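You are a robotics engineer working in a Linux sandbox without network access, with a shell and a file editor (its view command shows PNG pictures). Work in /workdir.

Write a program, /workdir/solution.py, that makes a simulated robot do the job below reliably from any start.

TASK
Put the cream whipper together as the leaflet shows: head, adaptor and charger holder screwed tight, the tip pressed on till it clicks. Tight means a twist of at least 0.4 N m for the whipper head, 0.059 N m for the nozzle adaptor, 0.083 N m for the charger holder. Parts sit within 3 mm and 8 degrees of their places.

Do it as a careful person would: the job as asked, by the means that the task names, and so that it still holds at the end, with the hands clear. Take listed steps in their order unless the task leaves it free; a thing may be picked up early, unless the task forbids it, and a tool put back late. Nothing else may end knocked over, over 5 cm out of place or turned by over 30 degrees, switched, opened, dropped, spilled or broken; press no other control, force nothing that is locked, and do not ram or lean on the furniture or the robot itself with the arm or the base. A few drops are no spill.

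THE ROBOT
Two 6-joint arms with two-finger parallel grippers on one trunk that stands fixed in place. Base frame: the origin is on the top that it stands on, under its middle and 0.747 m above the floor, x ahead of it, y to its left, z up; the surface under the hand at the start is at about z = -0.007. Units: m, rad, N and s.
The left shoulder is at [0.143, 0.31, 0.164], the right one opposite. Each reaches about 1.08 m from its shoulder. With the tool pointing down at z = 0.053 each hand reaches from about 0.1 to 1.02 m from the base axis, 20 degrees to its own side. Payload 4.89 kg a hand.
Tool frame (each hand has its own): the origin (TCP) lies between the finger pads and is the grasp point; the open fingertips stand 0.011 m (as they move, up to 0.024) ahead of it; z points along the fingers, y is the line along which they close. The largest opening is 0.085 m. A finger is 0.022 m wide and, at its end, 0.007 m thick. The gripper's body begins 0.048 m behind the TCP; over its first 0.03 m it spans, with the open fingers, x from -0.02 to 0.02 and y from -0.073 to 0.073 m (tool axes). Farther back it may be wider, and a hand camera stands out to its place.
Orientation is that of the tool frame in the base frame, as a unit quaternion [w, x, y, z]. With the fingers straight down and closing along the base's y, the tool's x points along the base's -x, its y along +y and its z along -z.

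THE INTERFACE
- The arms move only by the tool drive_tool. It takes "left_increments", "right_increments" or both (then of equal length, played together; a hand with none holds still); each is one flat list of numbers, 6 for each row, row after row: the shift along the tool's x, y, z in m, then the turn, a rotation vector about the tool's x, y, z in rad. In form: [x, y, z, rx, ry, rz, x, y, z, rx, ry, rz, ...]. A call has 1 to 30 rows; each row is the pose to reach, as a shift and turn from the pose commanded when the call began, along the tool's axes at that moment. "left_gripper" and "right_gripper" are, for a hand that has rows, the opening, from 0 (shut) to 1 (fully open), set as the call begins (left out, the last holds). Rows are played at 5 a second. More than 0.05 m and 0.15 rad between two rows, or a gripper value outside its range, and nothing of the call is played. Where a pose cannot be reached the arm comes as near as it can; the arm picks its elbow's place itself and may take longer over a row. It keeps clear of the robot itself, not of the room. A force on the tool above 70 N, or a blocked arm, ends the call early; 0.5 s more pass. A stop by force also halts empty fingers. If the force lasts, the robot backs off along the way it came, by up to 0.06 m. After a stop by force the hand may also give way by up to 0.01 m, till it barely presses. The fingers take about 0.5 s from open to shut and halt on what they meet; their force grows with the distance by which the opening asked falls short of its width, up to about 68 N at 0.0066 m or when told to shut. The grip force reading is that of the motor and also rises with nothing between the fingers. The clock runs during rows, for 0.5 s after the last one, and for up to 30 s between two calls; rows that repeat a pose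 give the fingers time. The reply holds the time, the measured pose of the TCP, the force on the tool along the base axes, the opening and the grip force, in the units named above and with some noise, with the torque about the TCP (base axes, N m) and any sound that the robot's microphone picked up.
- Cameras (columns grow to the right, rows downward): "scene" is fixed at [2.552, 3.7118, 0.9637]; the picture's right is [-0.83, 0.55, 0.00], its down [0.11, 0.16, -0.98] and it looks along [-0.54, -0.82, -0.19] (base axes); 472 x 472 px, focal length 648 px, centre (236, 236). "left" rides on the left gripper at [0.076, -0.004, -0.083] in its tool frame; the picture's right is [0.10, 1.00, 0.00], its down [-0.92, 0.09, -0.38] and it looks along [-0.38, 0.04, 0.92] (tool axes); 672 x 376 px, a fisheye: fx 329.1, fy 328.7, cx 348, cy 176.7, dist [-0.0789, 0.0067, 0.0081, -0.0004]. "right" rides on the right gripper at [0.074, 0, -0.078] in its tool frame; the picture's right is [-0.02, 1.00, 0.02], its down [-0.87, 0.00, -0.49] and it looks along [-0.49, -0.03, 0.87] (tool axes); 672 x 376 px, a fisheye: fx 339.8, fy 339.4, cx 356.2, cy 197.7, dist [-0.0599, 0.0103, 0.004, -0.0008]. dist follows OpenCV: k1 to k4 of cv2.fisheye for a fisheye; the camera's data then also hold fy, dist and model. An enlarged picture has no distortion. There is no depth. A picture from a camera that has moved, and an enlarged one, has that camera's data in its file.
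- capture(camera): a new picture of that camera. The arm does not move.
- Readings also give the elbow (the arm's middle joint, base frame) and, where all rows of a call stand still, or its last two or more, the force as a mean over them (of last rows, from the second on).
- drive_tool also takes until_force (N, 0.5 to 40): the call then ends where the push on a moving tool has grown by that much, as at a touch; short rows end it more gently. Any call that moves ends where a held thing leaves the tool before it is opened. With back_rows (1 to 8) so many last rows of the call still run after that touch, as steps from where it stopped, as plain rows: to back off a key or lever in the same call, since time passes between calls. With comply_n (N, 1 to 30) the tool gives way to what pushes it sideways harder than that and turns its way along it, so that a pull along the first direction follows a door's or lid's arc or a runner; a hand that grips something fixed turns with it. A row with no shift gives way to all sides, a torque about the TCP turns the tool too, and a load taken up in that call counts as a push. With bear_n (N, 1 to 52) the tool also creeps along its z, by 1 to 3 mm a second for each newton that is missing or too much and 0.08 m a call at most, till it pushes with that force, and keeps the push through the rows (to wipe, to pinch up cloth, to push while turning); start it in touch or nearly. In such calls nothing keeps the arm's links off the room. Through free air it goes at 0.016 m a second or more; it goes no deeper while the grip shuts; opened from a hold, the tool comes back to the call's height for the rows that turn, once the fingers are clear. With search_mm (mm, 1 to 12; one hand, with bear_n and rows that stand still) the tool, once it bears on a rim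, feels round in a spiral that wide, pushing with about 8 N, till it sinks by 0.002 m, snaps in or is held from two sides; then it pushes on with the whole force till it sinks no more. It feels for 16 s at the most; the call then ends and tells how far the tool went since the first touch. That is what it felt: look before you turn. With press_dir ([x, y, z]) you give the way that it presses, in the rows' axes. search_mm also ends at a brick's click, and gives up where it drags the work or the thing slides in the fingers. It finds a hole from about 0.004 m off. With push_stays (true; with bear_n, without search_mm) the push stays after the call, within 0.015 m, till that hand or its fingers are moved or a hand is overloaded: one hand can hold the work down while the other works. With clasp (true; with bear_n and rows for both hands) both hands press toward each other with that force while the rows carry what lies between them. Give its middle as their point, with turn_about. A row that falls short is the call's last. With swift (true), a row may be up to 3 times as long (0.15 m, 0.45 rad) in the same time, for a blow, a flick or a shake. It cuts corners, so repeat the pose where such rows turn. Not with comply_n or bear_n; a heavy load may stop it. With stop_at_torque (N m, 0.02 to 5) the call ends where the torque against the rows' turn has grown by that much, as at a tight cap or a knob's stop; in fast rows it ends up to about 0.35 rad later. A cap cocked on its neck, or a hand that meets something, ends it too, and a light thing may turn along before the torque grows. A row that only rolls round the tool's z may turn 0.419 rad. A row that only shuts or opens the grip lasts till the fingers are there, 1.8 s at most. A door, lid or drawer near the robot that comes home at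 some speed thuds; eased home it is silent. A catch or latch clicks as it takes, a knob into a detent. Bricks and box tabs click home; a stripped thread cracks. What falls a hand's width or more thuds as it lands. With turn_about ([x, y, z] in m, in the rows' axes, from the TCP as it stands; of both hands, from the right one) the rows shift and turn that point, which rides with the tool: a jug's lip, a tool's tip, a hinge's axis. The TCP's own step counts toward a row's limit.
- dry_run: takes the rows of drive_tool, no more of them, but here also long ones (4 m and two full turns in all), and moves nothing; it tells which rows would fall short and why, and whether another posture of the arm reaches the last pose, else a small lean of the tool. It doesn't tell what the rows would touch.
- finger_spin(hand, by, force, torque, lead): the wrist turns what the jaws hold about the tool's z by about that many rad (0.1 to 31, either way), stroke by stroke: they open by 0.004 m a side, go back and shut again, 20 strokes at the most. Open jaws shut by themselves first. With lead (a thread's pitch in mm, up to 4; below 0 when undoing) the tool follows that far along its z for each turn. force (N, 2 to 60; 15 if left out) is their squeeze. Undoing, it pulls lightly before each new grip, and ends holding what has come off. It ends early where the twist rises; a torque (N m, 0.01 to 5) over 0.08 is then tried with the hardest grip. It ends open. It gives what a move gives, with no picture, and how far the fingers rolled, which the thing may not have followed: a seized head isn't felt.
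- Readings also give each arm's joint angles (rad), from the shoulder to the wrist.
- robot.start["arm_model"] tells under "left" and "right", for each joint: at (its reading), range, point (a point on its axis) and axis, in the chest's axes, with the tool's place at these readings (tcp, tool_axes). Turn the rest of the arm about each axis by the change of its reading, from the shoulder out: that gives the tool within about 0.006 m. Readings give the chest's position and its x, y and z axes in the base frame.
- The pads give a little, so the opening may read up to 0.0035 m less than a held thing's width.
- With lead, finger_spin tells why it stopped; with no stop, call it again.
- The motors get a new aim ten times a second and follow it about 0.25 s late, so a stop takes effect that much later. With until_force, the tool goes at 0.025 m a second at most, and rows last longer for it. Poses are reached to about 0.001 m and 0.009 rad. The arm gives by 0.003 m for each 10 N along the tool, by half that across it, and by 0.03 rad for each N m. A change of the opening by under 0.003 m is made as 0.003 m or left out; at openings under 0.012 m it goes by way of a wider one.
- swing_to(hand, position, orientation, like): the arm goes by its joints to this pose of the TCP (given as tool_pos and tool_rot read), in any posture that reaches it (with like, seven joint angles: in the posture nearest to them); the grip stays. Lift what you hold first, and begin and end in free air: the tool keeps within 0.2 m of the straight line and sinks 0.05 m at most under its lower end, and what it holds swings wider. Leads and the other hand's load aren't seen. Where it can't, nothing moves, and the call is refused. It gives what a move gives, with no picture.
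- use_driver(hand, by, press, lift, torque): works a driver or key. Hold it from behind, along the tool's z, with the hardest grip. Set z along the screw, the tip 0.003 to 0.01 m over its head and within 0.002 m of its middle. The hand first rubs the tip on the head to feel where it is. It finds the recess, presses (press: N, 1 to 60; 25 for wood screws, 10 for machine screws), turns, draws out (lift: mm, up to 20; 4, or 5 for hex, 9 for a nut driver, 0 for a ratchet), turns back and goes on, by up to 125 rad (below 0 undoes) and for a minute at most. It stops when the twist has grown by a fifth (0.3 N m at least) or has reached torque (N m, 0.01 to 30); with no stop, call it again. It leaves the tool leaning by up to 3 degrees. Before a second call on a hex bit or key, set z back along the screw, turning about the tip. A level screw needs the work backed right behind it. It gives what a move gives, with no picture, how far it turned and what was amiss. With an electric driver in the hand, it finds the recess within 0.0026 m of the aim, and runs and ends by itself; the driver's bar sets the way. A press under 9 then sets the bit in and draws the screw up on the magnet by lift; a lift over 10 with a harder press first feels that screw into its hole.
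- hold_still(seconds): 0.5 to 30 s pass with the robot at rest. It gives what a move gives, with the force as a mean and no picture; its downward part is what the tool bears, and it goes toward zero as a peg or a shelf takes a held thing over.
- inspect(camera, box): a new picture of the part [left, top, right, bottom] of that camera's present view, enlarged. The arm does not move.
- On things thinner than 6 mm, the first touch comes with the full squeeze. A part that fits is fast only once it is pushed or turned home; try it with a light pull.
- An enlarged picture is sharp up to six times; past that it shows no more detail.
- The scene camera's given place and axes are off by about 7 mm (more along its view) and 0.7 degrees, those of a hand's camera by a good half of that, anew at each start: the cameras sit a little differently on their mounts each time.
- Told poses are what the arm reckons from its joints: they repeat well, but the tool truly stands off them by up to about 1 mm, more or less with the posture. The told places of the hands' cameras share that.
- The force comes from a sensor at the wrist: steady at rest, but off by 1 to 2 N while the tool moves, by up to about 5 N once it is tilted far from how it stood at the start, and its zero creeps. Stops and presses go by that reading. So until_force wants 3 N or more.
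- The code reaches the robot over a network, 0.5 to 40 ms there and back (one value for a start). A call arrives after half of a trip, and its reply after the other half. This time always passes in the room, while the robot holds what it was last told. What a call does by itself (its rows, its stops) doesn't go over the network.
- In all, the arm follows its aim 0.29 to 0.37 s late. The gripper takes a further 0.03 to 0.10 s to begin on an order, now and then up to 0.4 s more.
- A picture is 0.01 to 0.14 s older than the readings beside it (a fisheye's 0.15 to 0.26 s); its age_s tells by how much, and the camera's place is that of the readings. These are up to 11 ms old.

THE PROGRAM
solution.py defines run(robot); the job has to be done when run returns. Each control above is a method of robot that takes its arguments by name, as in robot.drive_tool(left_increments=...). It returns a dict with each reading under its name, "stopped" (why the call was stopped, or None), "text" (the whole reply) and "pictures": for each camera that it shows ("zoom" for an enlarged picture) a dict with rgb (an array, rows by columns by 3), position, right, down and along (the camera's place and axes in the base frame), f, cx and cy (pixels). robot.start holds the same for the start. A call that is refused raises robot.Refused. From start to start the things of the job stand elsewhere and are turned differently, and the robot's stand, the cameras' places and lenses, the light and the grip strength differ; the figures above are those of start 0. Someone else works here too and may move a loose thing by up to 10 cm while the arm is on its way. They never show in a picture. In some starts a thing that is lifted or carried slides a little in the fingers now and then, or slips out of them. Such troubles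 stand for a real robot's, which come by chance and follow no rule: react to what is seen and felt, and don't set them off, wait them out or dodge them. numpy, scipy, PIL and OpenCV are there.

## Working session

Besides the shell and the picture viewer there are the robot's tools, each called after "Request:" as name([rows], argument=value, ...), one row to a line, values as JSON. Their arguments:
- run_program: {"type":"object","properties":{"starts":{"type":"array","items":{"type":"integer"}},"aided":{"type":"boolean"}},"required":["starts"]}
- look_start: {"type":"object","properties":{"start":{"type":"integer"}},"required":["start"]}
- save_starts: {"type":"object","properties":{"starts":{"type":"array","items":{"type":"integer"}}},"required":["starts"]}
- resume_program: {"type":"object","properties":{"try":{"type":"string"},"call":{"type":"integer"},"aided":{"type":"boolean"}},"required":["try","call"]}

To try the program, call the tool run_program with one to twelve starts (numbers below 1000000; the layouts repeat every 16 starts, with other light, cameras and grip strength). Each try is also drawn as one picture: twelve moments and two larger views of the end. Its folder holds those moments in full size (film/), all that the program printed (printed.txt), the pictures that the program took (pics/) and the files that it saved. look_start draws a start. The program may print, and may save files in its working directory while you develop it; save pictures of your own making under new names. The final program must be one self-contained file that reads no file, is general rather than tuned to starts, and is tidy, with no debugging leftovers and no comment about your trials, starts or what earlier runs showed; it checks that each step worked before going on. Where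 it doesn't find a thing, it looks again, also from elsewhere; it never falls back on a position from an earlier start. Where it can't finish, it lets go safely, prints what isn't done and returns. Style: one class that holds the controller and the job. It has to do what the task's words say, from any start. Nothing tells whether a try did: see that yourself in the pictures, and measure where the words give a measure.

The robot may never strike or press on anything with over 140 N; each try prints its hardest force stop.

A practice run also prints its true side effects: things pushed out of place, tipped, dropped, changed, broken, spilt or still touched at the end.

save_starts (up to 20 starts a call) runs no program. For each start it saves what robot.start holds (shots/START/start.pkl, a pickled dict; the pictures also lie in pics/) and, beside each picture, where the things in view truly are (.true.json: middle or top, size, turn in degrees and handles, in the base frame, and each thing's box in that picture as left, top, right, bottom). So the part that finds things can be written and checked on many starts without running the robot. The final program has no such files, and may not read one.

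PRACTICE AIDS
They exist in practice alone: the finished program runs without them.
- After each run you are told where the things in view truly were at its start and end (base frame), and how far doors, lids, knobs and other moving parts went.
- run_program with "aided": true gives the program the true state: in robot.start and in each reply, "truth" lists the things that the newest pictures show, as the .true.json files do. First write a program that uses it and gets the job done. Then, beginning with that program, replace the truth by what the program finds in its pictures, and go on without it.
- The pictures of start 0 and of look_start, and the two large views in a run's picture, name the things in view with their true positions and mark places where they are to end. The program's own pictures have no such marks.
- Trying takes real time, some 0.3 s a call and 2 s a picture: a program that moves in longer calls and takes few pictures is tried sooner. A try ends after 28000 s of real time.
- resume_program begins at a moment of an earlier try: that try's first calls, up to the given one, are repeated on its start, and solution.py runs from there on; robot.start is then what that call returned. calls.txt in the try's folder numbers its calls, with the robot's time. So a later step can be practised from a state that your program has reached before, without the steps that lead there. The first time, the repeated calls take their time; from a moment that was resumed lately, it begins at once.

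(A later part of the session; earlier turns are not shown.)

```bash
cd /workdir && cat src/20_vision.py src/40_handle.py
```

```text
    # ------------------------------------------------------------------ pictures

    def make_view(self, hand, picture):
        """A picture with its true camera pose and its colours relative to the table's."""
        tool = pose(picture["position"], picture["along"], picture["right"]) @ np.linalg.inv(self.told_mount[hand])
        rgb = picture["rgb"][..., :3].astype(np.float32)
        smooth = cv2.GaussianBlur(rgb, (0, 0), 0.7 if "dist" in picture else 1.1)
        mix = np.array([[1, 0, 1 / 3], [-1, -1, 1 / 3], [0, 1, 1 / 3]], np.float32)
        view = SimpleNamespace(hand=hand, lens=picture, tool=tool, camera=tool @ self.mount[hand],
                               opening=self.width(hand), colour=smooth @ mix * np.float32([1.2, 1.2, 1]),
                               tone=np.log(smooth + 12) @ mix, size=np.array(rgb.shape[1::-1]))
        if hand in self.table_tone:
            self.balance(view)
        return view

    def balance(self, view):
        """Takes the table's tone out of a view."""
        tone = view.tone[::6, ::6].reshape(-1, 3) - self.table_tone[view.hand]
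        bare = tone[np.all(np.abs(tone) < [0.06, 0.06, 0.6], 1)]
        view.tone -= self.table_tone[view.hand] + (np.median(bare, 0) if len(bare) > 0.15 * len(tone) else 0)

    def look(self, hand):
        return self.make_view(hand, self.call("capture", camera=hand)["pictures"][hand])

    def zoom(self, hand, point, radius):
        """An enlarged picture of a ball round the point."""
        camera = self.tool(hand) @ self.mount[hand]
        middle = self.project(SimpleNamespace(camera=camera, lens=self.lens[hand]), point)
        half = max(self.lens[hand]["f"] * radius / np.linalg.norm(point - camera[:3, 3]), 45)
        middle = np.clip(middle, 20, PICTURE - 20)
        box = np.clip([middle - half, middle + half], 0, PICTURE).astype(int).ravel().tolist()
        return self.make_view(hand, self.call("inspect", camera=hand, box=box)["pictures"]["zoom"])

    @staticmethod
    def project(view, points):
        lens, local = view.lens, seen_from(view.camera, points)
        if "dist" in lens:
            across = np.hypot(local[..., 0], local[..., 1]) + 1e-12
            angle = np.minimum(np.arctan2(across, local[..., 2]), 1.6)
            gain = angle * np.polyval([*lens["dist"][::-1], 1], angle ** 2) / across
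        else:
            gain = 1 / np.maximum(local[..., 2], 1e-3)
        focal = [lens["f"], lens.get("fy", lens["f"])]
        return local[..., :2] * gain[..., None] * focal + [lens["cx"] - 0.5, lens["cy"] - 0.5]

    @staticmethod
    def sample(image, pixels, outside=None):
        """The image's values at an array of pixel positions."""
        flat = pixels.reshape(-1, 2).astype(np.float32)
        sheet = np.resize(flat, (len(flat) // 1024 + 1, 1024, 2))
        border = cv2.BORDER_REPLICATE if outside is None else cv2.BORDER_CONSTANT
        values = cv2.remap(image, sheet, None, cv2.INTER_LINEAR, borderMode=border, borderValue=(outside or 0,) * 4)
        return values.reshape((-1,) + image.shape[2:])[:len(flat)].reshape(pixels.shape[:-1] + image.shape[2:])

    @staticmethod
    def likeness(name, tone):
        """From 0 to 1, how well a tone suits a part."""
        red, blue, light = np.moveaxis(tone, -1, 0)
        margins = {
            "gasket": lambda: [(blue - 0.2) / 0.15, (blue + 0.8 * red - 0.03) / 0.1, (-red - 0.06) / 0.1],
            "piston": lambda: [(red - 0.33) / 0.2, (red + blue - 0.12) / 0.2],
            "adaptor": lambda: [(-blue - 0.25) / 0.25, (-blue - red - 0.05) / 0.2],
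            "charger": lambda: [(blue - red - 0.17) / 0.16, (-red - 0.08) / 0.1, (0.08 - 0.8 * red - blue) / 0.1],
            "holder": lambda: [(-light - 0.5) / 0.3, (red + 0.02) / 0.08, (0.3 - np.hypot(red - 0.1, blue)) / 0.1],
            "tip": lambda: [(red - 0.055) / 0.06, (light + 0.1) / 0.25, (0.25 - np.hypot(red - 0.1, blue)) / 0.1],
            "lever": lambda: [(-light - 0.5) / 0.3, (0.3 - np.hypot(red - 0.1, blue)) / 0.1],
        }
        return np.clip(0.5 + np.min(margins[name](), 0), 0, 1) if name in margins else None

    def behind_fingers(self, view, points):
        eye, ends = self.mount[view.hand][:3, 3], seen_from(view.tool, points)
        boxes = self.hand_boxes(view.hand, view.opening)[:9] + np.array([[-1], [1]]) * 0.4 * MM
        reach = (boxes[:, :, None] - eye) / (ends - eye + 1e-12)
        enter, leave = reach.min(1).max(2), reach.max(1).min(2)
        return np.any((enter < leave) & (enter < 1), 0)

    # ------------------------------------------------------------------ outlines and their fit

    @staticmethod
    def section(profile):
        """A profile's inside as a picture with five pixels to the mm."""
        image = np.zeros((700, 200), np.uint8)
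        cv2.fillPoly(image, [np.round((np.array(profile) + [0, 2]) * 5).astype(np.int32)], 1)
        return cv2.erode(image, np.ones((3, 3))).astype(bool)

    @staticmethod
    def contour(profile, eye, spacing):
        """Rows of point, tangent, outward direction and rim flag for the edges of a round thing."""
        corner = np.array(profile, float)
        side = np.roll(corner, -1, 0) - corner
        normal = unit(side)[:, ::-1] * [1, -1]
        distance, bearing = np.hypot(eye[0], eye[1]) + 1e-9, np.arctan2(eye[1], eye[0])
        rows = []
        for i, (radius, height) in enumerate(corner):
            before, after = normal[i - 1], normal[i]
            if radius > 0:
                angle = np.linspace(0, 2 * np.pi, max(int(2 * np.pi * radius / spacing), 12), endpoint=False)
                faces = [n[0] * (distance * np.cos(angle) - radius) + n[1] * (eye[2] - height) for n in (before, after)]
                convex = before[0] * after[1] > before[1] * after[0]
                rim = (faces[0] * faces[1] < 0) & convex
                crease = (np.minimum(*faces) > 0) & (before @ after < 0.8) & convex
                way, mean = heading(angle + bearing), before + after
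                rows.append(np.column_stack([way * radius + UP * height, np.cross(UP, way),
                                             way * mean[0] + UP * mean[1], rim])[rim | crease])
            cosine = (after[0] * radius + after[1] * (height - eye[2])) / (after[0] * distance + 1e-12)
            if after[0] > 0 and abs(cosine) < 1:
                count = max(int(np.linalg.norm(side[i]) / spacing), 1)
                line = corner[i] + (np.arange(count)[:, None] + 0.5) / count * side[i]
                for sign in (-1, 1):
                    plane = np.array([heading(bearing + sign * np.arccos(cosine)), UP])
                    rest = np.r_[unit(side[i]) @ plane, after @ plane, 1]
                    rows.append(np.column_stack([line @ plane, np.tile(rest, (count, 1))]))
        return np.vstack(rows)

    @staticmethod
    def solids(name):
        """The round things that make up a part, each with its frame in mm."""
        found = [(name, np.eye(4))]
        if name == "head":
            found += [(port, motion((x, 0, 0))) for port, x in PORTS.items()]
            found += [("lever", pose(a, b - a)) for a, b in zip(LEVER, LEVER[1:])]
        return found

    def outline(self, solids, view, frame):
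        """The edges of solids that a view can see: points, tangents, outward directions, and whose rim each is."""
        inverse = np.linalg.inv(frame)
        eye = placed(inverse, view.camera[:3, 3])
        rows, owners = [], []
        for name, local in solids:
            spacing = 0.6 + max(radius for radius, _ in PROFILES[name]) / 16
            edge = self.contour(PROFILES[name], seen_from(local, eye), spacing)
            if name == "lever":
                edge = edge[edge[:, 5] > 0.9]
            if name == "bottle":
                edge = edge[(edge[:, 2] > 120) | (np.arange(len(edge)) % 3 == 0)]
            turn = local[:3, :3].T
            rows.append(np.hstack([placed(local, edge[:, :3]), edge[:, 3:6] @ turn, edge[:, 6:9] @ turn]))
            owners.append(np.where(edge[:, 9] > 0, name, ""))
        rows, owners = np.vstack(rows), np.concatenate(owners)
        rays = rows[:, None, :3] + np.geomspace(0.8, 90, 44)[:, None] * unit(eye - rows[:, None, :3])
        points = placed(frame, rows[:, :3])
        hidden = self.behind_fingers(view, points)
        for name, local in solids:
            x, y, z = np.moveaxis(seen_from(local, rays), -1, 0)
            cell = np.clip(z * 5 + 10.5, 0, 699).astype(int), np.minimum(np.hypot(x, y) * 5 + 0.5, 199).astype(int)
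            hidden |= self.sections[name][cell].any(1)
        turn = frame[:3, :3].T
        return points[~hidden], rows[~hidden, 3:6] @ turn, rows[~hidden, 6:9] @ turn, owners[~hidden]

    def edge_candidates(self, view, pixels, normals, owners, reach):
        """Along each normal, the offsets and strengths of the three best edges."""
        offsets = np.arange(-reach - 4, reach + 5)
        line = pixels[:, None] + offsets[:, None] * normals[:, None]
        along = normals[:, None, ::-1] * [1, -1]
        strips = [self.sample(view.colour, line + along * k) for k in (-2, 0, 2)]
        slope = np.linalg.norm(np.gradient(np.mean(strips, 0), axis=1), axis=2)
        askew = np.linalg.norm(strips[2] - strips[0], axis=2) / 4
        strength = np.maximum(slope - 1.2 * askew - 0.4, 0)
        strength = (strength / (strength + 2.5))[:, 4:-4]
        for name in set(owners):
            mine = owners == name
            like = self.likeness(name, self.sample(view.tone, line[mine]))
            if like is not None:
                strength[mine] *= 0.3 + 0.7 * like[:, :-8] * (1 - like[:, 8:])
        low, middle, high = slope[:, 3:-5], slope[:, 4:-4], slope[:, 5:-3]
        strength[(middle < low) | (middle <= high)] = 0
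        exact = offsets[4:-4] + np.clip((high - low) / np.maximum(4 * middle - 2 * low - 2 * high, 1e-6), -0.5, 0.5)
        best = np.argsort(-strength, axis=1)[:, :3]
        return np.take_along_axis(exact, best, 1), np.take_along_axis(strength, best, 1)

    @staticmethod
    def consensus(slopes, offsets, strengths, state, tolerance, draws):
        """The change of a pose's parameters that brings most outline points onto edges."""
        count, size = slopes.shape
        changes = np.zeros((1, size))

        def agreement(trials):
            miss = offsets - (trials @ slopes.T)[..., None]
            return strengths / (1 + (miss / tolerance) ** 2 / 2) ** 2

        def score(trials):
            return agreement(trials).max(2).mean(1) - 0.004 * np.sum((state + trials) ** 2, 1)

        def least_squares(weights, rows, targets):
            weighted = (rows * weights[..., None]).transpose(0, 2, 1)
            right = weighted @ targets[..., None] - tolerance ** 2 * state[:, None]
            return np.linalg.solve(weighted @ rows + tolerance ** 2 * np.eye(size), right)[..., 0]

        if draws:
            chance = strengths.ravel().astype(float) ** 3 + 1e-9
            drawn = np.random.default_rng(0).choice(3 * count, (draws, max(size - 1, 2)), p=chance / chance.sum())
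            trials = least_squares(np.ones(drawn.shape), slopes[drawn // 3], offsets.ravel()[drawn])
            changes = np.vstack([changes, trials[np.argsort(-score(trials))[:24]]])
        for _ in range(8):
            match = agreement(changes)
            changes = least_squares(match.max(2), slopes[None], offsets[np.arange(count), match.argmax(2)])
        best = changes[np.argmax(score(changes))]
        return best, agreement(best[None]).max(2).mean()

    def fit(self, views, outline, frame, pivot, spread):
        """Moves a frame until the outline lies on the views' edges.

        The spread tells how unsure the frame is: three shifts and three turns along the pivot's
        axes, then its scale. Gives the frame and, from 0 to 1, how much of the outline was found.
        """
        basis = np.diag(spread)[np.asarray(spread) > 0]
        state, quality = np.zeros(len(basis)), 0.0

        def moved(values):
            change = values @ basis
            return pivot @ motion(change[:3], change[3:6]) @ np.diag([1 + change[6]] * 3 + [1]) @ np.linalg.inv(pivot)

        for sigmas, draws in ((2.5, 700), (1.0, 400), (0.3, 200), (0, 0)):
            here = moved(state)
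            nudges = [moved(state + 0.01 * axis) @ np.linalg.inv(here) for axis in np.eye(len(basis))]
            lines = []
            for view in views:
                points, tangents, outwards, owners = outline(view, here @ frame)
                pixels = self.project(view, points)
                normals = unit(self.project(view, points + 0.01 * tangents) - pixels + 1e-12)[:, ::-1] * [1, -1]
                normals *= np.sign(np.sum((self.project(view, points + 0.01 * outwards) - pixels) * normals, 1))[:, None]
                slopes = np.column_stack([np.sum((self.project(view, placed(nudge, points)) - pixels) * normals, 1)
                                          for nudge in nudges]) * 100
                inside = np.all((pixels > 3) & (pixels < view.size - 4), 1)
                if inside.sum() >= 8:
                    lines.append((view, pixels[inside], normals[inside], owners[inside], slopes[inside]))
            if not lines:
                return frame, 0.0
            slopes = np.vstack([line[4] for line in lines])
            reach = int(np.clip(sigmas * np.percentile(np.linalg.norm(slopes, axis=1), 70), 4, 110))
            offsets, strengths = map(np.vstack, zip(*(self.edge_candidates(*line[:4], reach) for line in lines)))
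            change, quality = self.consensus(slopes, offsets, strengths, state, max(1.5, reach / 14), draws)
            state += change
        return moved(state) @ frame, quality

    def fit_solids(self, views, solids, frame, pivot, spread):
        """Fits a part's outline: its frame, how much of the outline was found, and its scale."""
        sized = frame @ np.diag([MM * self.scale] * 3 + [1])
        sized, quality = self.fit(views, lambda view, at: self.outline(solids, view, at), sized, pivot, spread)
        return pose(sized[:3, 3], sized[:3, 2], sized[:3, 0]), quality, np.linalg.norm(sized[:3, 2]) / MM

    def pad_outline(self, view, frame):
        """The edges of the finger pads, in the form that outline gives; the frame is the tool's, in mm."""
        inner, tip = view.opening / 2 / MM + 0.15, self.fingertip(view.opening) / MM
        outer, seam, base = inner + 6.6, inner + 1.58, tip - 37.5
        edges = [((11, outer, base + 2), (11, outer, tip - 5), (0, 1, 0), ""),
                 ((11, seam, base + 2), (11, seam, tip - 5), (0, 1, 0), ""),
                 ((11, seam, base), (11, outer, base), (0, 0, -1), ""),
                 ((-6, inner, tip), (6, inner, tip), (0, -1, 1), "lever"),
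                 ((-11, inner, base + 2), (-11, inner, tip - 5), (-1, -1, 0), "lever"),
                 ((-11, inner + 0.3, base), (-11, inner + 2, base), (-1, 0, -1), "")]
        rows, owners = [], []
        for (start, end, outward, owner), sign in itertools.product(edges, (-1, 1)):
            start, end, outward = np.array([start, end, outward]) * [1, sign, 1]
            for point in np.linspace(start, end, 14):
                rows.append([placed(frame, point), frame[:3, :3] @ unit(end - start), frame[:3, :3] @ outward])
                owners.append(owner)
        return (*np.array(rows).transpose(1, 0, 2), np.array(owners))

    def fit_mount(self, views):
        """Where a camera truly sits on its hand, from pictures of the finger pads, and how well they were seen."""
        tool = views[0].tool
        sized = tool @ np.diag([MM, MM, MM, 1])
        for spread in ([4 * MM] * 3 + [0.008] * 3 + [0], [1 * MM] * 3 + [0.006] * 3 + [0]):
            sized, quality = self.fit(views, self.pad_outline, sized, tool, spread)
        return np.linalg.inv(pose(sized[:3, 3], sized[:3, 2], sized[:3, 0])) @ views[0].camera, quality


    # ------------------------------------------------------------------ choosing grips and places

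    def room(self, hand, frames, balls, opening, closed=None):
        return self.clearance(hand, self.solve(hand, frames), balls, opening, closed, table_slack=0.01)

    def grips(self, name):
        """Tool frames that take a part as it lies, the kind of each grip, and how good it is."""
        frame, axis = self.parts[name], self.parts[name][:3, 2]
        lowest, first, last = np.array(GRIPS[name]) * MM * self.scale
        radius = self.radius(name)
        tip = self.fingertip(2 * radius)
        kinds = grid(np.radians(np.arange(0, 360, 15)), np.linspace(lowest, last, 5))
        kind, roll = grid(np.arange(len(kinds)), np.radians(np.arange(0, 360, 15))).T
        kind, roll = kind.astype(int), roll[:, None]
        lean, height = kinds[kind, :1], kinds[kind, 1:]
        level = frame[:3, 0] if abs(axis[2]) > 0.7 else unit(np.cross(axis, UP))
        across = np.cos(roll) * level + np.sin(roll) * np.cross(axis, level)
        inward = np.cross(axis, across)
        along = np.sin(lean) * inward - np.cos(lean) * axis
        front = frame[:3, 3] + height * axis + 9 * MM * np.sin(lean) * inward
        keep = (along[:, 2] < -0.33) & (np.abs(across[:, 2]) < (0.55 if name == "head" else 0.2))
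        if name == "head":
            keep &= np.abs(across @ frame[:3, 1]) < 0.75
        tools, kind = pose(front - tip * along, along, np.cross(across, along))[keep], kind[keep]
        corners = grid([-0.011, 0.011], [-radius - 0.016, radius + 0.016], [tip])
        bottom = (tools[:, 2, :3] @ corners.T).min(1) + tools[:, 2, 3]
        tools = shifted(tools, UP * np.maximum(self.lowest_point(name, frame) + 1.5 * MM - bottom, 0)[:, None])

        def in_tools(points):
            return np.einsum("nji,nkj->nki", tools[:, :3, :3], points - tools[:, None, :3, 3])

        line = in_tools(placed(frame, np.linspace(first, last, 30)[:, None] * UP))
        on_pad = (np.abs(line[..., 0]) < 0.011) & (line[..., 2] < tip - MM) & (line[..., 2] > tip - 0.037)
        contact = on_pad.mean(1) * (last - first)
        balls = self.part_balls(name, frame)
        local = in_tools(balls[:, :3])
        on_palm = np.any((np.abs(local[..., 0]) < 0.02 + balls[:, 3]) & (local[..., 2] - balls[:, 3] < -0.046), 1)
        merit = (np.minimum(contact / min(last - first, 0.018), 1) - 0.5 * (1 + tools[:, 2, 2])
                 - np.abs(tools[:, 2, 1]) + 0.3 * np.minimum(tools[:, :3, 0] @ axis, 0))
        if name == "head":
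            merit -= 0.3 * np.abs(tools[:, :3, 1] @ frame[:3, 1])
        keep = (contact > min(5 * MM, 0.4 * (last - first))) & ~on_palm
        return tools[keep], kind[keep], merit[keep]

    def lowest_point(self, name, frame):
        heights = []
        for solid, local in self.solids(name):
            axis, foot = frame[:3, :3] @ local[:3, 2], placed(frame, local[:3, 3] * MM * self.scale)
            heights.append(foot[2] + np.min(self.profile(solid) @ [-np.hypot(*axis[:2]), axis[2]]))
        return min(heights)

    def free_grips(self, hand, name, balls):
        """Of each kind of grip the best one for which there is room, best first: (score, kind, tool frame)."""
        tools, kinds, merit = self.grips(name)
        width = 2 * self.radius(name)
        room = np.minimum(self.room(hand, tools, balls, width + JAW_PLAY, width),
                          self.room(hand, shifted(tools, UP * self.hover(name)), balls, width + 2 * JAW_PLAY))
        roll = np.abs(np.nan_to_num(self.solve(hand, tools)[:, 5]))
        score = merit + np.minimum(room, 0.01) * 100 - 0.05 * roll + self.random.normal(size=len(tools)) * self.variety
        best = {}
        for i in np.argsort(-score):
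            if room[i] > 0.001:
                best.setdefault(kinds[i], (score[i], kinds[i], tools[i]))
        return list(best.values())

    def hover(self, name):
        """How far above its grip the hand waits to look at a part."""
        return 0.07 if name in ("bottle", "head") else 0.05

    def seat(self, name, stage):
        """Where a part's foot is when it can first touch (stage 0), rests by itself (1) or is home (2)."""
        base, offset, *heights = SEATS[name]
        return placed(self.parts[base], np.array([offset, 0, heights[stage]]) * MM * self.scale)

    def choose_transfer(self, hand, name, other_arm):
        """The best way for a hand to take a part and to hold it on its seat: (score, pick, place) or None."""
        balls = np.vstack([self.surroundings([name]), other_arm])
        at_seat = np.vstack([self.surroundings([name, "bottle"]), other_arm]) if name == "gasket" else balls
        seats = pose(self.seat(name, 1), UP, heading(np.radians(np.arange(0, 360, 10))))
        lift, width = self.seat(name, 0) - self.seat(name, 1) + UP * 0.02, 2 * self.radius(name)
        best = None
        for score, kind, pick in self.free_grips(hand, name, balls):
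            if best and score + 1 < best[0] + 0.1:
                break
            if name in ("gasket", "head") and kind != 0:
                continue
            places = seats @ np.linalg.inv(self.parts[name]) @ pick
            q = self.solve(hand, places)
            room = np.minimum(self.room(hand, places, at_seat, width + JAW_PLAY, width),
                              self.room(hand, shifted(places, lift), balls, width + JAW_PLAY))
            effort = np.abs(q - self.solve(hand, pick)).max(1) + np.abs(q[:, 4] - np.pi / 2)
            total = np.where(room > 0.001, score + np.minimum(room, 0.01) * 100 - 0.08 * effort, -np.inf)
            if total.max() > (best[0] if best else -np.inf):
                best = total.max(), pick, places[np.argmax(total)]
        return best

    def holds(self, hand, site):
        """Frames in which a hand can steady the bottle at a site and leave the other room to work, best first."""
        balls = self.surroundings(self.fitted)
        styles = np.array([(0, 0.072, 1), (0.14, 0.062, 1), (0.42, 0.075, -1)])
        style, bearing = grid(np.arange(len(styles)), np.radians(np.arange(0, 360, 10))).T
        tilt, height, camera_side = styles[style.astype(int)].T[..., None]
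        along = heading(bearing) * np.cos(tilt) - UP * np.sin(tilt)
        frames = pose(site + UP * height - along * 0.012, along, UP * camera_side)
        room = np.minimum(self.room(hand, frames, balls, OPEN, 2 * self.radius("bottle")),
                          self.room(hand, shifted(frames, -along * STAND_OFF), balls, OPEN))
        turning = pose(site + UP * 0.14 * self.scale, -UP, heading(np.radians(np.arange(0, 360, 15))))
        turning = self.solve(OTHER[hand], np.concatenate([turning, shifted(turning, UP * 0.09)]))
        turning = turning[~np.isnan(turning[:, 0])]
        if len(turning) < 42 or self.clearance(OTHER[hand], turning, balls, OPEN).min() < 0.006:
            return []
        found = []
        for frame, gap in zip(frames[room > 0.004], room[room > 0.004]):
            arm = self.arm_balls(hand, self.solve(hand, frame), 2 * self.radius("bottle"))
            gap = min(gap, self.clearance(OTHER[hand], turning, arm, 0.075).min())
            if gap > 0.004:
                found.append((min(gap, 0.012) + 0.004 * frame[2, 0], frame))
        return [frame for _, frame in sorted(found, key=lambda item: -item[0])]
```

```bash
cd /workdir && cat dev/x.sh dev/xr.sh dev/pr.sh dev/devmix.py dev/exp.py dev/e15.py dev/e16.py dev/e17.py dev/e18.py dev/e19.py dev/e20.py dev/t3.py dev/t4.py; ls runs
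```

```text
#!/bin/bash
cd /workdir/dev; ./mk.sh ../src/[0-5]*.py devmix.py exp.py "$@"
#!/bin/bash
# xr.sh run files : build with the state of that run
cd /workdir/dev; r=$1; shift; echo "STATE='$(base64 -w0 ../runs/$r/state.pkl)'" > /tmp/state.py; ./x.sh /tmp/state.py "$@"
#!/bin/bash
cat /workdir/runs/$1/printed.txt | sed 's/; the commanded pose[^]]*//; s/drive_tool //; s/stopped in row/STOP/; s/_gripper/_g/; s/\([0-9]\.[0-9]\{4\}\)[0-9]*/\1/g; s/the force on the tool changed by as much as was asked/force/; s/the torque grew by the amount asked/torque/; s/ (left hand)//; s/ (right hand)//; s/{} \[\] //; s/, /,/g' | cut -c1-${2:-260}

import pickle, time
np.set_printoptions(precision=4, suppress=True, linewidth=170)
class Dev(WhipperAssembler):
    n=0; calls=0; verbose=False
    def __init__(s,robot):
        s.truth={}; s.tag=''; s.note(robot.start); super().__init__(robot)
    def note(s,r):
        for t in r.get('truth') or []: s.truth[t['name'].split()[-1]]=t
    def call(s,control,**k):
        r=super().call(control,**k); s.note(r); s.calls+=1
        extra=[l for l in r['text'].split('\n') if not l.startswith(('left_','right_','time_s','chest','head pan','left joints','right joints')) and 'of its own' not in l and l]
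        opts={a:b for a,b in k.items() if 'increments' not in a}
        h=k.get('hand') or ('left' if 'left_increments' in k else 'right' if 'right_increments' in k else None)
        if h and (extra or s.verbose or opts): s.show(h,f'  #{s.calls} {control} {opts} {extra}')
        return r
    def show(s,h,tag=''):
        r=s.reading
        print(tag,h[0].upper(),r[h+'_tool_pos'],'F',r[h+'_force'],'M',r[h+'_ft_torque'],'w',r[h+'_grip_width'],r[h+'_finger_force'],'q6',r[h+'_joint angles'][6])
    def keep(s,h,p,tag):
        p=dict(p,hand=h,tag=tag,tool=s.tool(h),width=s.width(h),state={k:v for k,v in s.reading.items() if k not in('pictures','text','truth')},truth=dict(s.truth))
        pickle.dump(p,open(f'p{s.n:03d}_{tag}.pkl','wb')); s.n+=1; return p
    def true_frame(s,n):
        t=s.truth[n]; c=np.array(t['centre'],float); a=np.radians(t['yaw'])
        if n=='head': return pose(np.r_[c[:2],t['foot_top_z'][0]]-heading(a+np.pi/2)*(t['size'][1]-t['size'][0])/2,UP,heading(a))
        if t['tilt']<30: return pose(np.r_[c[:2],t['foot_top_z'][0]])
        return pose(c-heading(a)*t['size'][2]/2,heading(a),UP)
    def true_world(s):
        s.scale=s.truth['bottle']['size'][2]/.122; s.table=s.truth['bottle']['foot_top_z'][0]
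        for n in PROFILES:
            if n in s.truth: s.parts[n]=s.true_frame(n)
        t=s.truth['leaflet']; F=pose(t['centre'],UP,heading(np.radians(t['yaw']))); w,d,h=t['size']
        g=grid(np.linspace(-.5,.5,20),np.linspace(-.5,.5,16)); P=placed(F,np.c_[g[:,0]*w,g[:,1]*d,g[:,1]*h])
        s.leaflet=np.c_[P,np.full(len(P),.02)]
        if 'board' in s.truth: 
            t=s.truth['board']; w,d,h=t['size']; P=placed(pose(t['centre'],UP,heading(np.radians(t['yaw']))),grid(np.linspace(-1,1,14)*(w/2-.006),np.linspace(-1,1,6)*(d/2-.006),[0])); s.clutter=np.c_[P,np.full(len(P),.009)]
    def say(s,*names):
        for n in names: t=s.truth[n]; print('   TRUE',n,t['centre'],'yaw',t['yaw'],'tilt',t['tilt'],t['foot_top_z'])

class Exp(Dev):
    def setup(s,sign):
        s.truth.setdefault('adaptor',{'centre':[.106,.025,.003+s.truth['bottle']['foot_top_z'][0]+.006],'size':[.019,.019,.038],'yaw':-166,'tilt':90})
        s.true_world()
        for n,k in sign.items():
            F=s.parts[n]; c=placed(F,UP*s.length(n)/2); a=F[:3,2]*k; s.parts[n]=pose(c-a*s.length(n)/2,a,UP)
        for h in HANDS: s.slide(h,shifted(s.tool(h),UP*max(0,.37-s.tool(h)[2,3])))
        for h in sorted(HANDS,key=lambda h:-s.tool(h)[1,3]*MIRROR[h][1]):
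            print(s.travel(h,pose(np.array([.24,-.25,.38])*MIRROR[h],-UP,(-1,0,0))))
        for h in HANDS:
            s.rest(); v=s.look(h); t=v.tone[::4,::4].reshape(-1,3); t=t[(t[:,0]<-.08)&(t[:,1]<-.03)]; s.table_tone[h]=np.median(t,0)
            s.mount[h],q=s.fit_mount([s.zoom(h,placed(s.tool(h),[0,y*.046,-.005]),.028) for y in(-1,1)]); print(h,s.table_tone[h],q)
    def snap(s,h,P,r,tag):
        s.rest(); v=s.zoom(h,P,r); s.keep(h,v.lens,tag); return v
    def see(s,h,n,z=0):
        F=s.parts[n]; mid=placed(F,UP*s.length(n)*(.9 if n in('bottle','head') else .5)); lying=abs(F[2,2])<.5
        v=s.snap(h,mid,{'bottle':.045,'head':.045,'gasket':.032}.get(n,s.length(n)*.6+.005),n)
        G,q,_=s.fit_solids([v],s.solids(n),F,pose(mid),[2*MM,2*MM,z*MM,0,0,.1*(lying or n=='head'),0])
        print('see',n,'q %.2f'%q,G[:3,3]*1e3,(G-F)[:3,3]*1e3); s.parts[n]=G; return G
    def inhand(s,h):
        g=s.held[h]; n=g.name; T=s.tool(h); F=T@g.frame
        v=s.snap(h,placed(F,UP*s.length(n)/2),max(.03,s.length(n)*.6,s.radius(n)*1.6),n+'_held')
        G,q,_=s.fit_solids([v],s.solids(n),F,T@motion((0,0,.015)),[1*MM,.4*MM,1*MM,.01,.05,.03*(n=='head'),0])
        print('held',n,'q %.2f'%q,step_between(T@motion(g.frame[:3,3]),T@motion(g.frame[:3,3])@np.linalg.inv(motion(g.frame[:3,3]))@np.linalg.inv(T)@G@np.linalg.inv(g.frame)@motion(g.frame[:3,3]))*[1e3,1e3,1e3,57,57,57]); g.frame=np.linalg.inv(T)@G
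    def best(s,h,F,without,opening,closed=None):
        q=s.solve(h,F); c=s.clearance(h,q,s.obstacles(h,without),opening,closed,table_slack=.05)
        c=np.minimum(c,.012)-.001*np.abs(np.nan_to_num(q[:,5])); i=np.argmax(c); print('clear',c[i]); return F[i]
    def toppick(s,h,n,tipz,width,squeeze,angles=None):
        ang=np.radians(np.arange(0,360,15)) if angles is None else angles
        G=s.best(h,pose(s.parts[n][:3,3]+UP*(tipz+s.fingertip(width)),-UP,heading(ang)),[n],width+.016,width)
        s.set_jaws(h,OPEN); assert s.travel(h,shifted(G,UP*.07)); old=s.parts[n]; new=s.see(h,n); G=new@np.linalg.inv(old)@G
        s.set_jaws(h,width+.016); s.settle_at(h,G); s.set_jaws(h,max(0,width-squeeze)); s.rest(); s.show(h,'grip')
        s.held[h]=SimpleNamespace(name=n,frame=np.linalg.inv(s.tool(h))@s.parts[n],carried=True)
        s.slide(h,shifted(G,UP*.07)); s.inhand(h); s.show(h,'lifted'); s.say(n)
    def hold(s,h,az,tilt,height,up):
        z=heading(np.radians(az))*np.cos(np.radians(tilt))-UP*np.sin(np.radians(tilt))
        G=pose(s.parts['bottle'][:3,3]+UP*height-z*.012,z,UP*up)
        assert s.travel(h,shifted(G,-z*.05)); s.settle_at(h,G); s.set_jaws(h,0); s.rest(); s.show(h,'hold')
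    def over(s,h,P,angles=None,without=()):
        g=s.held[h]; ang=np.radians(np.arange(0,360,15)) if angles is None else angles
        return s.best(h,pose(P,UP,heading(ang))@np.linalg.inv(g.frame),['bottle','gasket','head',*without],s.width(h)+.01,s.width(h))
    def watch(s,h,tag,*names):
        s.snap(h,s.parts['bottle'][:3,3]+UP*.155,.05,tag); s.say(*names)
    KEYS=('parts','scale','table','leaflet','clutter','mount','table_tone','held','truth')
    def dump(s): pickle.dump({k:getattr(s,k) for k in s.KEYS},open('state.pkl','wb')); print('calls',s.calls)
    def restore(s):
        import base64
        s.__dict__.update(pickle.loads(base64.b64decode(STATE)))
    def align(s,h,G,tol=.0003):
        s.slide(h,G)
        for k in range(8):
            T=s.tool(h); e=(G-T)[:3,3]
            if np.linalg.norm(e[:2])<tol: break
            s.drive(h,[np.r_[e*[.7,.7,0]@T[:3,:3],0,0,0]]*2)
        print('align',k,e*1e3)
    def down(s,h,dist,speed=.01,**k):
        n=int(np.clip(np.ceil(abs(dist)*5/speed),1,30)); return s.drive(h,np.outer(np.arange(1,n+1)/n,np.r_[-dist*UP@s.tool(h)[:3,:3],0,0,0]),**k)
    def see2(s,h,n,height,z=0):
        P=s.parts[n][:3,3]+UP*height; ang=np.radians(np.arange(0,360,15)); F=pose(P,-UP,heading(ang)); c=s.clearance(h,s.solve(h,F),s.obstacles(h),OPEN)
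        i=np.argmax(np.minimum(c,np.roll(c,12))); vs=[]; s.set_jaws(h,OPEN); F0=s.parts[n]
        mid=placed(F0,UP*s.length(n)*(.9 if n in('bottle','head') else .5))
        for j in (i,(i+12)%24):
            assert s.travel(h,F[j],low=True); vs.append(s.snap(h,mid,{'bottle':.045,'head':.04,'gasket':.032}.get(n,s.length(n)*.6+.005),n))
        G,q,sc=s.fit_solids(vs,s.solids(n),F0,pose(mid),[2*MM,2*MM,1.5*MM,0,0,.1*(n=='head'),0])
        print('see2',n,'q %.2f'%q,G[:3,3]*1e3,(G-F0)[:3,3]*1e3); s.parts[n]=G; return G
    def bottom(s,h): return (s.tool(h)@s.held[h].frame)[:3,3]
    def standup(s,n,at):
        F=s.parts[n]; a=F[:3,2]; w=2*s.radius(n); best=None
        spots=grid(np.arange(.15,.45,.03),np.arange(-.1,.3,.03),[s.table])
        for h in ('left',):
          ob=s.obstacles(h,[n]); room=(np.linalg.norm(spots[:,None,:2]-ob[ob[:,2]<.2,:2],axis=2)-ob[ob[:,2]<.2,3]).min(1); sp=spots[np.argsort(-room)[:12]]
          for al,up in ((50,1),(58,1),(45,1),(35,-1),(30,-1)):
            z=-UP*np.cos(np.radians(al))-a*np.sin(np.radians(al)); G=pose(placed(F,UP*at)-z*(s.fingertip(w)-.004),z,UP*up)
            G=shifted(G,UP*max(0,s.table+.0015-placed(G,grid([-.011,.011],[0],[s.fingertip(w)]))[:,2].min()))
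            c=s.clearance(h,s.solve(h,G),ob,w+.014,w,table_slack=.004)[0]
            if c<.002: continue
            g=grid(np.arange(len(sp)),np.radians(np.arange(0,360,20))); rel=np.linalg.inv(G)@F
            T=pose(sp[g[:,0].astype(int)],UP,heading(g[:,1]))@np.linalg.inv(rel); q=s.solve(h,T); c2=s.clearance(h,q,ob,w+.014,w,table_slack=.004)
            sc=np.minimum(c2,.01)-.001*np.abs(np.nan_to_num(q-s.solve(h,G))).max(1); i=np.argmax(sc)
            if best is None or sc[i]>best[0]: best=(sc[i],h,G,T[i]@rel,al,up)
        print('standup',n,best[0],best[4:]); _,h,G,goal=best[:4]
        s.set_jaws(h,.06); assert s.travel(h,shifted(G,UP*.04)); G=s.see(h,n)@np.linalg.inv(F)@G
        s.set_jaws(h,w+.014); s.slide(h,G); s.set_jaws(h,0); s.held[h]=SimpleNamespace(name=n,frame=np.linalg.inv(s.tool(h))@s.parts[n],carried=True)
        s.slide(h,shifted(G,UP*.05)); s.inhand(h)
        assert s.travel(h,shifted(goal@np.linalg.inv(s.held[h].frame),UP*.02)); s.inhand(h); T=goal@np.linalg.inv(s.held[h].frame)
        s.slide(h,shifted(T,UP*.004)); s.down(h,.008,.005,until_force=3); print('bottom',s.bottom(h)); s.look(h); s.say(n)
        s.set_jaws(h,w+.014); s.held[h]=None; s.parts[n]=goal; s.slide(h,shifted(T,-T[:3,2]*.06)); s.look(h); s.say(n)
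    def fetch(s,h,n,pick,hover):
        for k in range(5):
            try:
                if abs(s.parts[n][2,2])<.5: s.standup(n,{'adaptor':.019,'holder':.045,'tip':.024,'charger':.04,'piston':.016}[n])
                pick(); assert s.width(h)>.003
                G=hover(); assert s.travel(h,shifted(G,UP*.03)); s.inhand(h); assert s.width(h)>.003
                return G
            except (RuntimeError,AssertionError) as e:
                import traceback; print('LOST',n,repr(e),traceback.extract_tb(e.__traceback__)[-1].line[:80])
                s.held[h]=None; s.set_jaws(h,OPEN); s.travel(h,pose([.3,.1,.35],-UP,(-1,0,0))); s.call('hold_still',seconds=5); s.look(h); s.say(n); s.parts[n]=s.true_frame(n)
                if abs(s.parts[n][2,2])<.5:
                    F=s.parts[n]; c=placed(F,UP*s.length(n)/2); s.travel(h,s.best(h,pose(c+UP*.09,-UP,heading(np.arange(0,6.2,.3))),[],OPEN)); v=s.snap(h,c,s.length(n)*.6+.005,n)
                    s.parts[n]=max((s.fit_solids([v],s.solids(n),pose(c-a*s.length(n)/2,a,UP),pose(c),[2*MM,2*MM,0,0,0,.1,0]) for a in (F[:3,2],-F[:3,2])),key=lambda r:r[1])[0]
    def port(s,p): return placed(s.parts['head'],(PORTS[p]*MM*s.scale,0,s.length(p)))
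    def goal(s,h,P):
        g=s.held[h].frame; return pose(P,UP,(s.tool(h)@g)[:3,0])@np.linalg.inv(g)
    def bring(s,h,n):
        r=s.choose_transfer(h,n,s.arm_balls(OTHER[h])); _,pick,place=r; w=2*s.radius(n); print('transfer',n,r[0],np.degrees(np.arccos(-pick[2,2])),np.degrees(np.arccos(-place[2,2])),place[2,0])
        grip=np.linalg.inv(pick)@s.parts[n]; s.set_jaws(h,w+2*JAW_PLAY); assert s.travel(h,shifted(pick,UP*s.hover(n)))
        pick=s.see(h,n)@np.linalg.inv(grip); s.set_jaws(h,w+JAW_PLAY); s.slide(h,pick,.025,until_force=6); s.set_jaws(h,0)
        s.held[h]=SimpleNamespace(name=n,frame=np.linalg.inv(s.tool(h))@s.parts[n],carried=True); s.lower(h,-.05); s.inhand(h)
        assert s.travel(h,shifted(place,s.seat(n,0)-s.seat(n,1)+UP*.02)); s.inhand(h)
        s.align(h,s.goal(h,s.seat(n,0)+UP*.004)); s.snap(h,s.seat(n,0),.05,'w'); s.watch(OTHER[h],'a0',n)
        s.touch(h,(s.seat(n,0)-s.seat(n,2))[2]+.006); print('foot',s.bottom(h)-s.parts['head'][:3,3],s.bottom(h)-s.seat(n,1)); s.watch(OTHER[h],'a1',n)
    def regrip(s,h,n,tipz):
        w=2*s.radius(n); s.set_jaws(h,w+JAW_PLAY); s.held[h]=None; s.parts[n]=pose(s.seat(n,1)); s.watch(OTHER[h],'a2',n); s.lower(h,-.04)
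        F=pose(s.seat(n,1)+UP*(tipz+s.fingertip(w)),-UP,heading(np.radians(np.arange(0,360,15)))); G=s.best(h,F,[n,'piston','charger'],w+JAW_PLAY,w)
        assert s.travel(h,shifted(G,UP*.04)); s.align(h,shifted(G,UP*.01)); s.lower(h,.01); s.set_jaws(h,0); s.watch(OTHER[h],'a3',n)
def run(robot):
    d=Exp(robot); d.setup({'holder':1,'adaptor':-1,'tip':-1}); W,H='left','right'
    print(d.travel(H,d.tucked(.3)))
    d.see2(W,'bottle',.18)
    d.hold(H,110,0,.072,1); B=d.see2(W,'bottle',.18)[:3,3]; d.say('bottle')
    G=d.fetch(W,'gasket',lambda:d.toppick(W,'gasket',.0055,.044,.044),lambda:d.over(W,B+UP*(.122-.0065)))
    d.align(W,shifted(G,UP*.010)); d.down(W,.012,until_force=4); print(d.bottom(W))
    d.set_jaws(W,.054); d.held[W]=None; d.down(W,-.012,.1); d.set_jaws(W,.03); d.drive(W,np.zeros((8,6)),bear_n=45); d.watch(H,'g2','gasket')
    d.down(W,-.03,.1); d.set_jaws(W,OPEN); d.parts['gasket']=pose(B+UP*.1155)
    G=d.fetch(W,'head',lambda:d.toppick(W,'head',.006,.0542,.06,np.arctan2(*d.parts['head'][1::-1,0])+np.array([np.pi/2,-np.pi/2])),lambda:d.over(W,B+UP*.125)@motion(turn=(0,0,-2.8)))
    G=d.goal(W,B+UP*.125)
    d.align(W,shifted(G,UP*.003))
    d.down(W,.02,until_force=5); print(d.bottom(W)); d.watch(H,'h1','head','gasket')
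    for k in range(9):
        a=np.pi*(1.5 if k==0 else 1)
        stop=d.roll(W,a,.3 if k<4 else .1,sink=.0004*a,stop_at_torque=.3)['stopped']
        d.look(H); d.say('head')
        if stop: break
        T=d.tool(W); d.set_jaws(W,.068); d.slide(W,shifted(T,UP*.034)); d.roll(W,-np.pi); d.align(W,pose(np.r_[B[:2],T[2,3]],-UP,-T[:3,0]),.0005); d.set_jaws(W,0)
    d.verbose=True
    for k in range(16):
        d.drive(W,[[0,0,0,0,0,.02]]*3)
        if abs(d.reading['left_ft_torque'][2])>.6: break
    d.rest(); d.show(W); d.show(H); d.watch(H,'h2','head','bottle'); d.verbose=False
    d.parts['head']=d.tool(W)@d.held[W].frame; d.parts['head']=pose(d.parts['head'][:3,3],UP,d.parts['head'][:3,0]); d.held[W]=None
    d.set_jaws(W,.068); d.slide(W,shifted(d.tool(W),UP*.06)); d.see2(W,'head',.09); d.say('head','gasket','bottle')
    d.dump()
def run(robot):
    d=Exp(robot); d.restore(); W,H='left','right'
    P=d.port('valve port'); print('port',P)
    G=d.fetch(W,'piston',lambda:d.toppick(W,'piston',.013,.0114,.02),lambda:d.over(W,P))
    G=d.goal(W,P); d.align(W,shifted(G,UP*.003)); d.watch(H,'p0','piston')
    d.down(W,.016,until_force=4); print(d.bottom(W)-P); d.watch(H,'p1','piston','head')
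    d.drive(W,np.zeros((8,6)),bear_n=25); print(d.bottom(W)-P); d.watch(H,'p2','piston','head')
    d.set_jaws(W,.022); d.held[W]=None; d.down(W,-.03,.1); d.watch(H,'p3','piston'); d.parts['piston']=pose(P-UP*.01)
    P=d.port('gas port'); print('port',P)
    G=d.fetch(W,'charger',lambda:d.toppick(W,'charger',.036,.0169,.02),lambda:d.over(W,P))
    G=d.goal(W,P); d.align(W,shifted(G,UP*.003)); d.watch(H,'c0','charger')
    d.down(W,.02,until_force=4); print(d.bottom(W)-P); d.watch(H,'c1','charger','head')
    d.drive(W,np.zeros((8,6)),bear_n=25); print(d.bottom(W)-P); d.watch(H,'c2','charger','head')
    d.set_jaws(W,.028); d.held[W]=None; d.down(W,-.04,.1); d.watch(H,'c3','charger'); d.parts['charger']=pose(P-UP*.01)
    d.dump()
def run(robot):
    d=Exp(robot); d.restore(); W,H='left','right'; p=dict(d.parts); d.true_world(); d.parts=p
    d.parts['charger']=pose([.2915,.0945,-.006])
    d.bring(W,'adaptor'); d.regrip(W,'adaptor',.014)
    d.dump()
def run(robot):
    d=Exp(robot); d.restore(); W,H='left','right'
    for k in range(3):
        r=d.call('finger_spin',hand=W,by=12,force=15,torque=.1,lead=1.3); print(r['text'][-300:] if k==0 else '', list(r)); d.watch(H,'s','adaptor','head')
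    d.dump()
def run(robot):
    d=Exp(robot); d.restore(); W,H='left','right'; d.show=lambda *a:None
    def rel(): d.look(H); return (d.truth['holder']['yaw']-d.truth['head']['yaw'])%360,d.truth['holder']['foot_top_z']
    def spin(**k): return d.call('finger_spin',hand=W,force=15,**k)['fingers rolled']
    def ramp(n,a):
        o=[]
        for k in range(n):
            d.drive(W,[[0,0,0,0,0,a/2],[0,0,0,0,0,a]]); o.append('%.0f:%.2f'%(np.degrees(d.joints(W)[5]),d.reading['left_ft_torque'][2]))
            if d.reading['left_ft_torque'][2]>.2: break
        print(*o)
    d.set_jaws(W,0); d.roll(W,-.8,.2); ramp(24,.05); print(rel()); ramp(10,-.04)
    for q in (1.,1.13,1.3,1.):
        spin(by=-25,lead=-2.); d.set_jaws(W,0); d.lower(W,-.004,.02,until_force=8); d.roll(W,d.joints(W)[5]-q); d.touch(W,.015,.008); a=rel()
        d.roll(W,3.5,.3,.0011); d.set_jaws(W,.035); d.roll(W,-3.5); d.set_jaws(W,0); d.roll(W,1.6,.3,.0005); d.roll(W,.9,.03,.0002,stop_at_torque=.12); b=rel(); print(a,b,(a[0]-b[0])%360)
def run(robot):
    d=Exp(robot); d.restore(); W,H='left','right'
    d.lower(W,-.04); d.parts['adaptor']=pose(d.seat('adaptor',2)); d.parts['head']=d.parts['head']@motion(turn=(0,0,-.05))
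    d.bring(W,'holder'); d.regrip(W,'holder',.044)
    for k in range(3):
        r=d.call('finger_spin',hand=W,by=15,force=15,torque=.16,lead=2.); d.watch(H,'s','holder','head')
        if 'stopped' in r['text']: break
exec(open('off.py').read()); exec(open('devmix.py').read())
sys.path.insert(0,'/workdir/dbg'); from truth import truth,start
def world(s):
    st=start(s); st['truth']=list(truth(s).values()); d=Dev(SimpleNamespace(start=st)); d.true_world(); return d
if __name__=='__main__':
  for s in range(16):
    d=world(s); B=d.parts['bottle'][:3,3]
    out=[]
    for helper in HANDS:
        worker=OTHER[helper]
        g=grid(np.radians(np.arange(0,360,10)),np.radians([0,8,16,24]),[.045,.06,.075],[1,-1])
        z=heading(g[:,0])*np.cos(g[:,1:2])-UP*np.sin(g[:,1:2])
        F=pose(B+UP*g[:,2:3]-z*.012,z,UP*g[:,3:4])
        q=d.solve(helper,F)
        c=d.clearance(helper,q,d.surroundings(['bottle']),OPEN,.057)
        c2=d.clearance(helper,d.solve(helper,shifted(F,-z*.05)),d.surroundings(),OPEN)
        c=np.minimum(c,c2)
        W=pose(B+UP*.136*d.scale,-UP,heading(np.radians(np.arange(0,360,15))))
        qw=d.solve(worker,W)
        best=[]
        for i in np.nonzero(c>.003)[0]:
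            cw=d.clearance(worker,qw,np.vstack([d.surroundings(['bottle']),d.arm_balls(helper,q[i],.057)]),.065,.054)
            best.append(((cw>.005).sum(),round(min(c[i],np.median(cw))*1e3),tuple(np.r_[np.degrees(g[i,:2]),g[i,2]*1e3,g[i,3]].round().astype(int).tolist())))
        best.sort(reverse=True)
        print(s,B[:2].round(2),helper,len(best),[(int(a),b,c) for a,b,c in best[:3]])
__name__='x'; exec(open('t3.py').read())
for s in map(int,sys.argv[1:]):
    d=world(s); B=d.parts['bottle'][:3,3]
    for helper in HANDS:
        t=time.time(); H=d.holds(helper,B); print(s,B[:2].round(2),helper,len(H),'%.1fs'%(time.time()-t))
        if not H: continue
        arm=d.arm_balls(helper,d.solve(helper,H[0]),.057); out=[]
        for n in PARTS[1:]:
            if n not in d.parts: continue
            t=time.time(); r=d.choose_transfer(OTHER[helper],n,arm)
            out.append(f'{n} '+(f'{r[0]:.2f} t{np.degrees(np.arccos(-r[1][2,2])):.0f} p{np.degrees(np.arccos(-r[2][2,2]))*np.sign(r[2][2,0]):.0f}' if r else 'NONE')+' %.1fs'%(time.time()-t))
        print('    ',' | '.join(out))
002_start2
004_start1
005_start0
005_start1
006_start0
006_start10
006_start11
006_start12
006_start13
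006_start14
006_start2
006_start3
006_start5
006_start6
007_start2
008_start2
009_start2
010_start2
011_start2
012_start2
013_start2
014_start2
015_start2
016_start2
017_start2
018_start1
018_start15
018_start17
018_start18
018_start2
018_start20
018_start31
018_start4
019_start18
020_start18
021_start18
022_start18
023_start18
024_start18
025_start18
026_start18
027_start18
028_start18
029_start18
030_start18
031_start18
032_start18
033_start18
034_start18
035_start18
036_start18
```

```bash
cd /workdir && ls runs/029_start18 runs/029_start18/pics runs/031_start18 runs/031_start18/pics runs/036_start18; cat dev/mont.py dev/off.py dbg/truth.py; cat runs/036_start18/printed.txt | tail -12
```

```text
runs/029_start18:
calls.txt
film
film.png
p000_charger.pkl
p001_charger_held.pkl
p002_charger_held.pkl
p003_w.pkl
p004_a0.pkl
p005_a1.pkl
p006_holder.pkl
p007_holder_held.pkl
p008_holder_held.pkl
p009_w.pkl
p010_a0.pkl
p011_a1.pkl
p012_a2.pkl
p013_a3.pkl
p014_s.pkl
pics
printed.txt
solution.py
state.pkl

runs/029_start18/pics:
310_zoom.json
310_zoom.png
311_left.json
311_left.png
312_right.json
312_right.png
317_zoom.json
317_zoom.png
323_zoom.json
323_zoom.png
326_zoom.json
326_zoom.png
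329_zoom.json
329_zoom.png
331_zoom.json
331_zoom.png
335_zoom.json
335_zoom.png
342_zoom.json
342_zoom.png
348_zoom.json
348_zoom.png
353_zoom.json
353_zoom.png
364_zoom.json
364_zoom.png
366_zoom.json
366_zoom.png
369_zoom.json
369_zoom.png
372_zoom.json
372_zoom.png
380_zoom.json
380_zoom.png
384_zoom.json
384_zoom.png

runs/031_start18:
calls.txt
film
film.png
p000_leaf.pkl
p001_leaf.pkl
p002_leaf.pkl
p003_leaf.pkl
p004_leaf.pkl
pics
printed.txt
solution.py

runs/031_start18/pics:
388_left.json
388_left.png
389_right.json
389_right.png
393_zoom.json
393_zoom.png
396_zoom.json
396_zoom.png
399_zoom.json
399_zoom.png
402_zoom.json
402_zoom.png
405_zoom.json
405_zoom.png

runs/036_start18:
calls.txt
film
film.png
pics
printed.txt
solution.py
import sys,pickle,glob,cv2,numpy as np
def mont(ims,cols,out,w=None,labels=None):
    if w: ims=[cv2.resize(i,(w,int(i.shape[0]*w/i.shape[1])),interpolation=cv2.INTER_AREA) for i in ims]
    H=max(i.shape[0] for i in ims); W=max(i.shape[1] for i in ims)
    rows=(len(ims)+cols-1)//cols; M=np.zeros((rows*H,cols*W,3),np.uint8)
    for k,i in enumerate(ims):
        i=np.ascontiguousarray(i)
        if labels: cv2.putText(i,labels[k],(3,14),0,.5,(255,255,0),1)
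        M[k//cols*H:k//cols*H+i.shape[0],k%cols*W:k%cols*W+i.shape[1]]=i
    cv2.imwrite(out,M[:,:,::-1])
def load(f): return pickle.load(open(f,'rb'))['rgb'] if f.endswith('pkl') else cv2.imread(f)[:,:,::-1]
if __name__=='__main__':
    fs=sys.argv[3:]
    mont([load(f) for f in fs],int(sys.argv[1]),'/workdir/dbg/a.png',int(sys.argv[2]),[f.split('/')[-1] for f in fs])
"""offline harness"""
import glob,pickle,time,sys
exec(''.join(open(f).read() for f in sorted(glob.glob('/workdir/src/[0-9]*.py'))))
from mont import mont
np.set_printoptions(precision=4,suppress=True,linewidth=170)
def loadp(pat): return [pickle.load(open(f,'rb')) for f in sorted(glob.glob(pat))]
def machine(start):
    return WhipperAssembler(SimpleNamespace(start=pickle.load(open(f'/workdir/shots/{start}/start.pkl','rb'))))
def view(m,p):
    m.reading.update(p['state']); return m.make_view(p['hand'],p)
def draw(m,v,pts,im=None,col=(255,0,255)):
    im=np.ascontiguousarray(v.lens['rgb'][...,:3]).copy() if im is None else im
    for u in m.project(v,pts):
        if np.all(abs(u)<3000): cv2.circle(im,tuple(int(x) for x in np.round(u*8)),10,col,-1,cv2.LINE_AA,3)
    return im
def drawpart(m,v,name,F,im=None,col=(255,0,255),s=None):
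    return draw(m,v,m.outline(m.solids(name),v,F@np.diag([MM*(s or m.scale)]*3+[1]))[0],im,col)
import json,pickle,glob
def truth(s):
    seen={}
    for f in glob.glob(f'/workdir/shots/{s}/pics/*.true.json'):
        for t in json.load(open(f))['things']: seen[t['name']]=t
    return seen
def start(s): return pickle.load(open(f'/workdir/shots/{s}/start.pkl','rb'))
-42:0.02 -45:0.02 -48:0.01 -51:0.03 -54:0.02 -57:0.01 -60:0.01 -63:0.02 -65:0.02 -68:0.03 -71:0.02 -74:0.03 -77:0.01 -80:0.00 -83:0.03 -85:0.04 -88:0.12 -91:0.22
(266.0, [0.136, 0.208])
-89:0.08 -87:0.01 -85:0.00 -82:0.01 -80:0.00 -77:0.02 -75:0.01 -73:-0.01 -71:0.01 -69:0.01
(234.0, [0.138, 0.209]) (269.0, [0.136, 0.207]) 325.0
(218.0, [0.138, 0.209]) (269.0, [0.136, 0.208]) 309.0
(206.0, [0.138, 0.209]) (254.0, [0.136, 0.208]) 312.0
(170.0, [0.141, 0.214]) (186.0, [0.137, 0.208]) 344.0
```

```bash
cd /workdir && python3 dev/mont.py 3 560 runs/029_start18/p011_a1.pkl runs/029_start18/p013_a3.pkl runs/029_start18/p014_s.pkl runs/031_start18/p000_leaf.pkl runs/031_start18/p001_leaf.pkl runs/031_start18/p002_leaf.pkl
```

```text
(no output)
```

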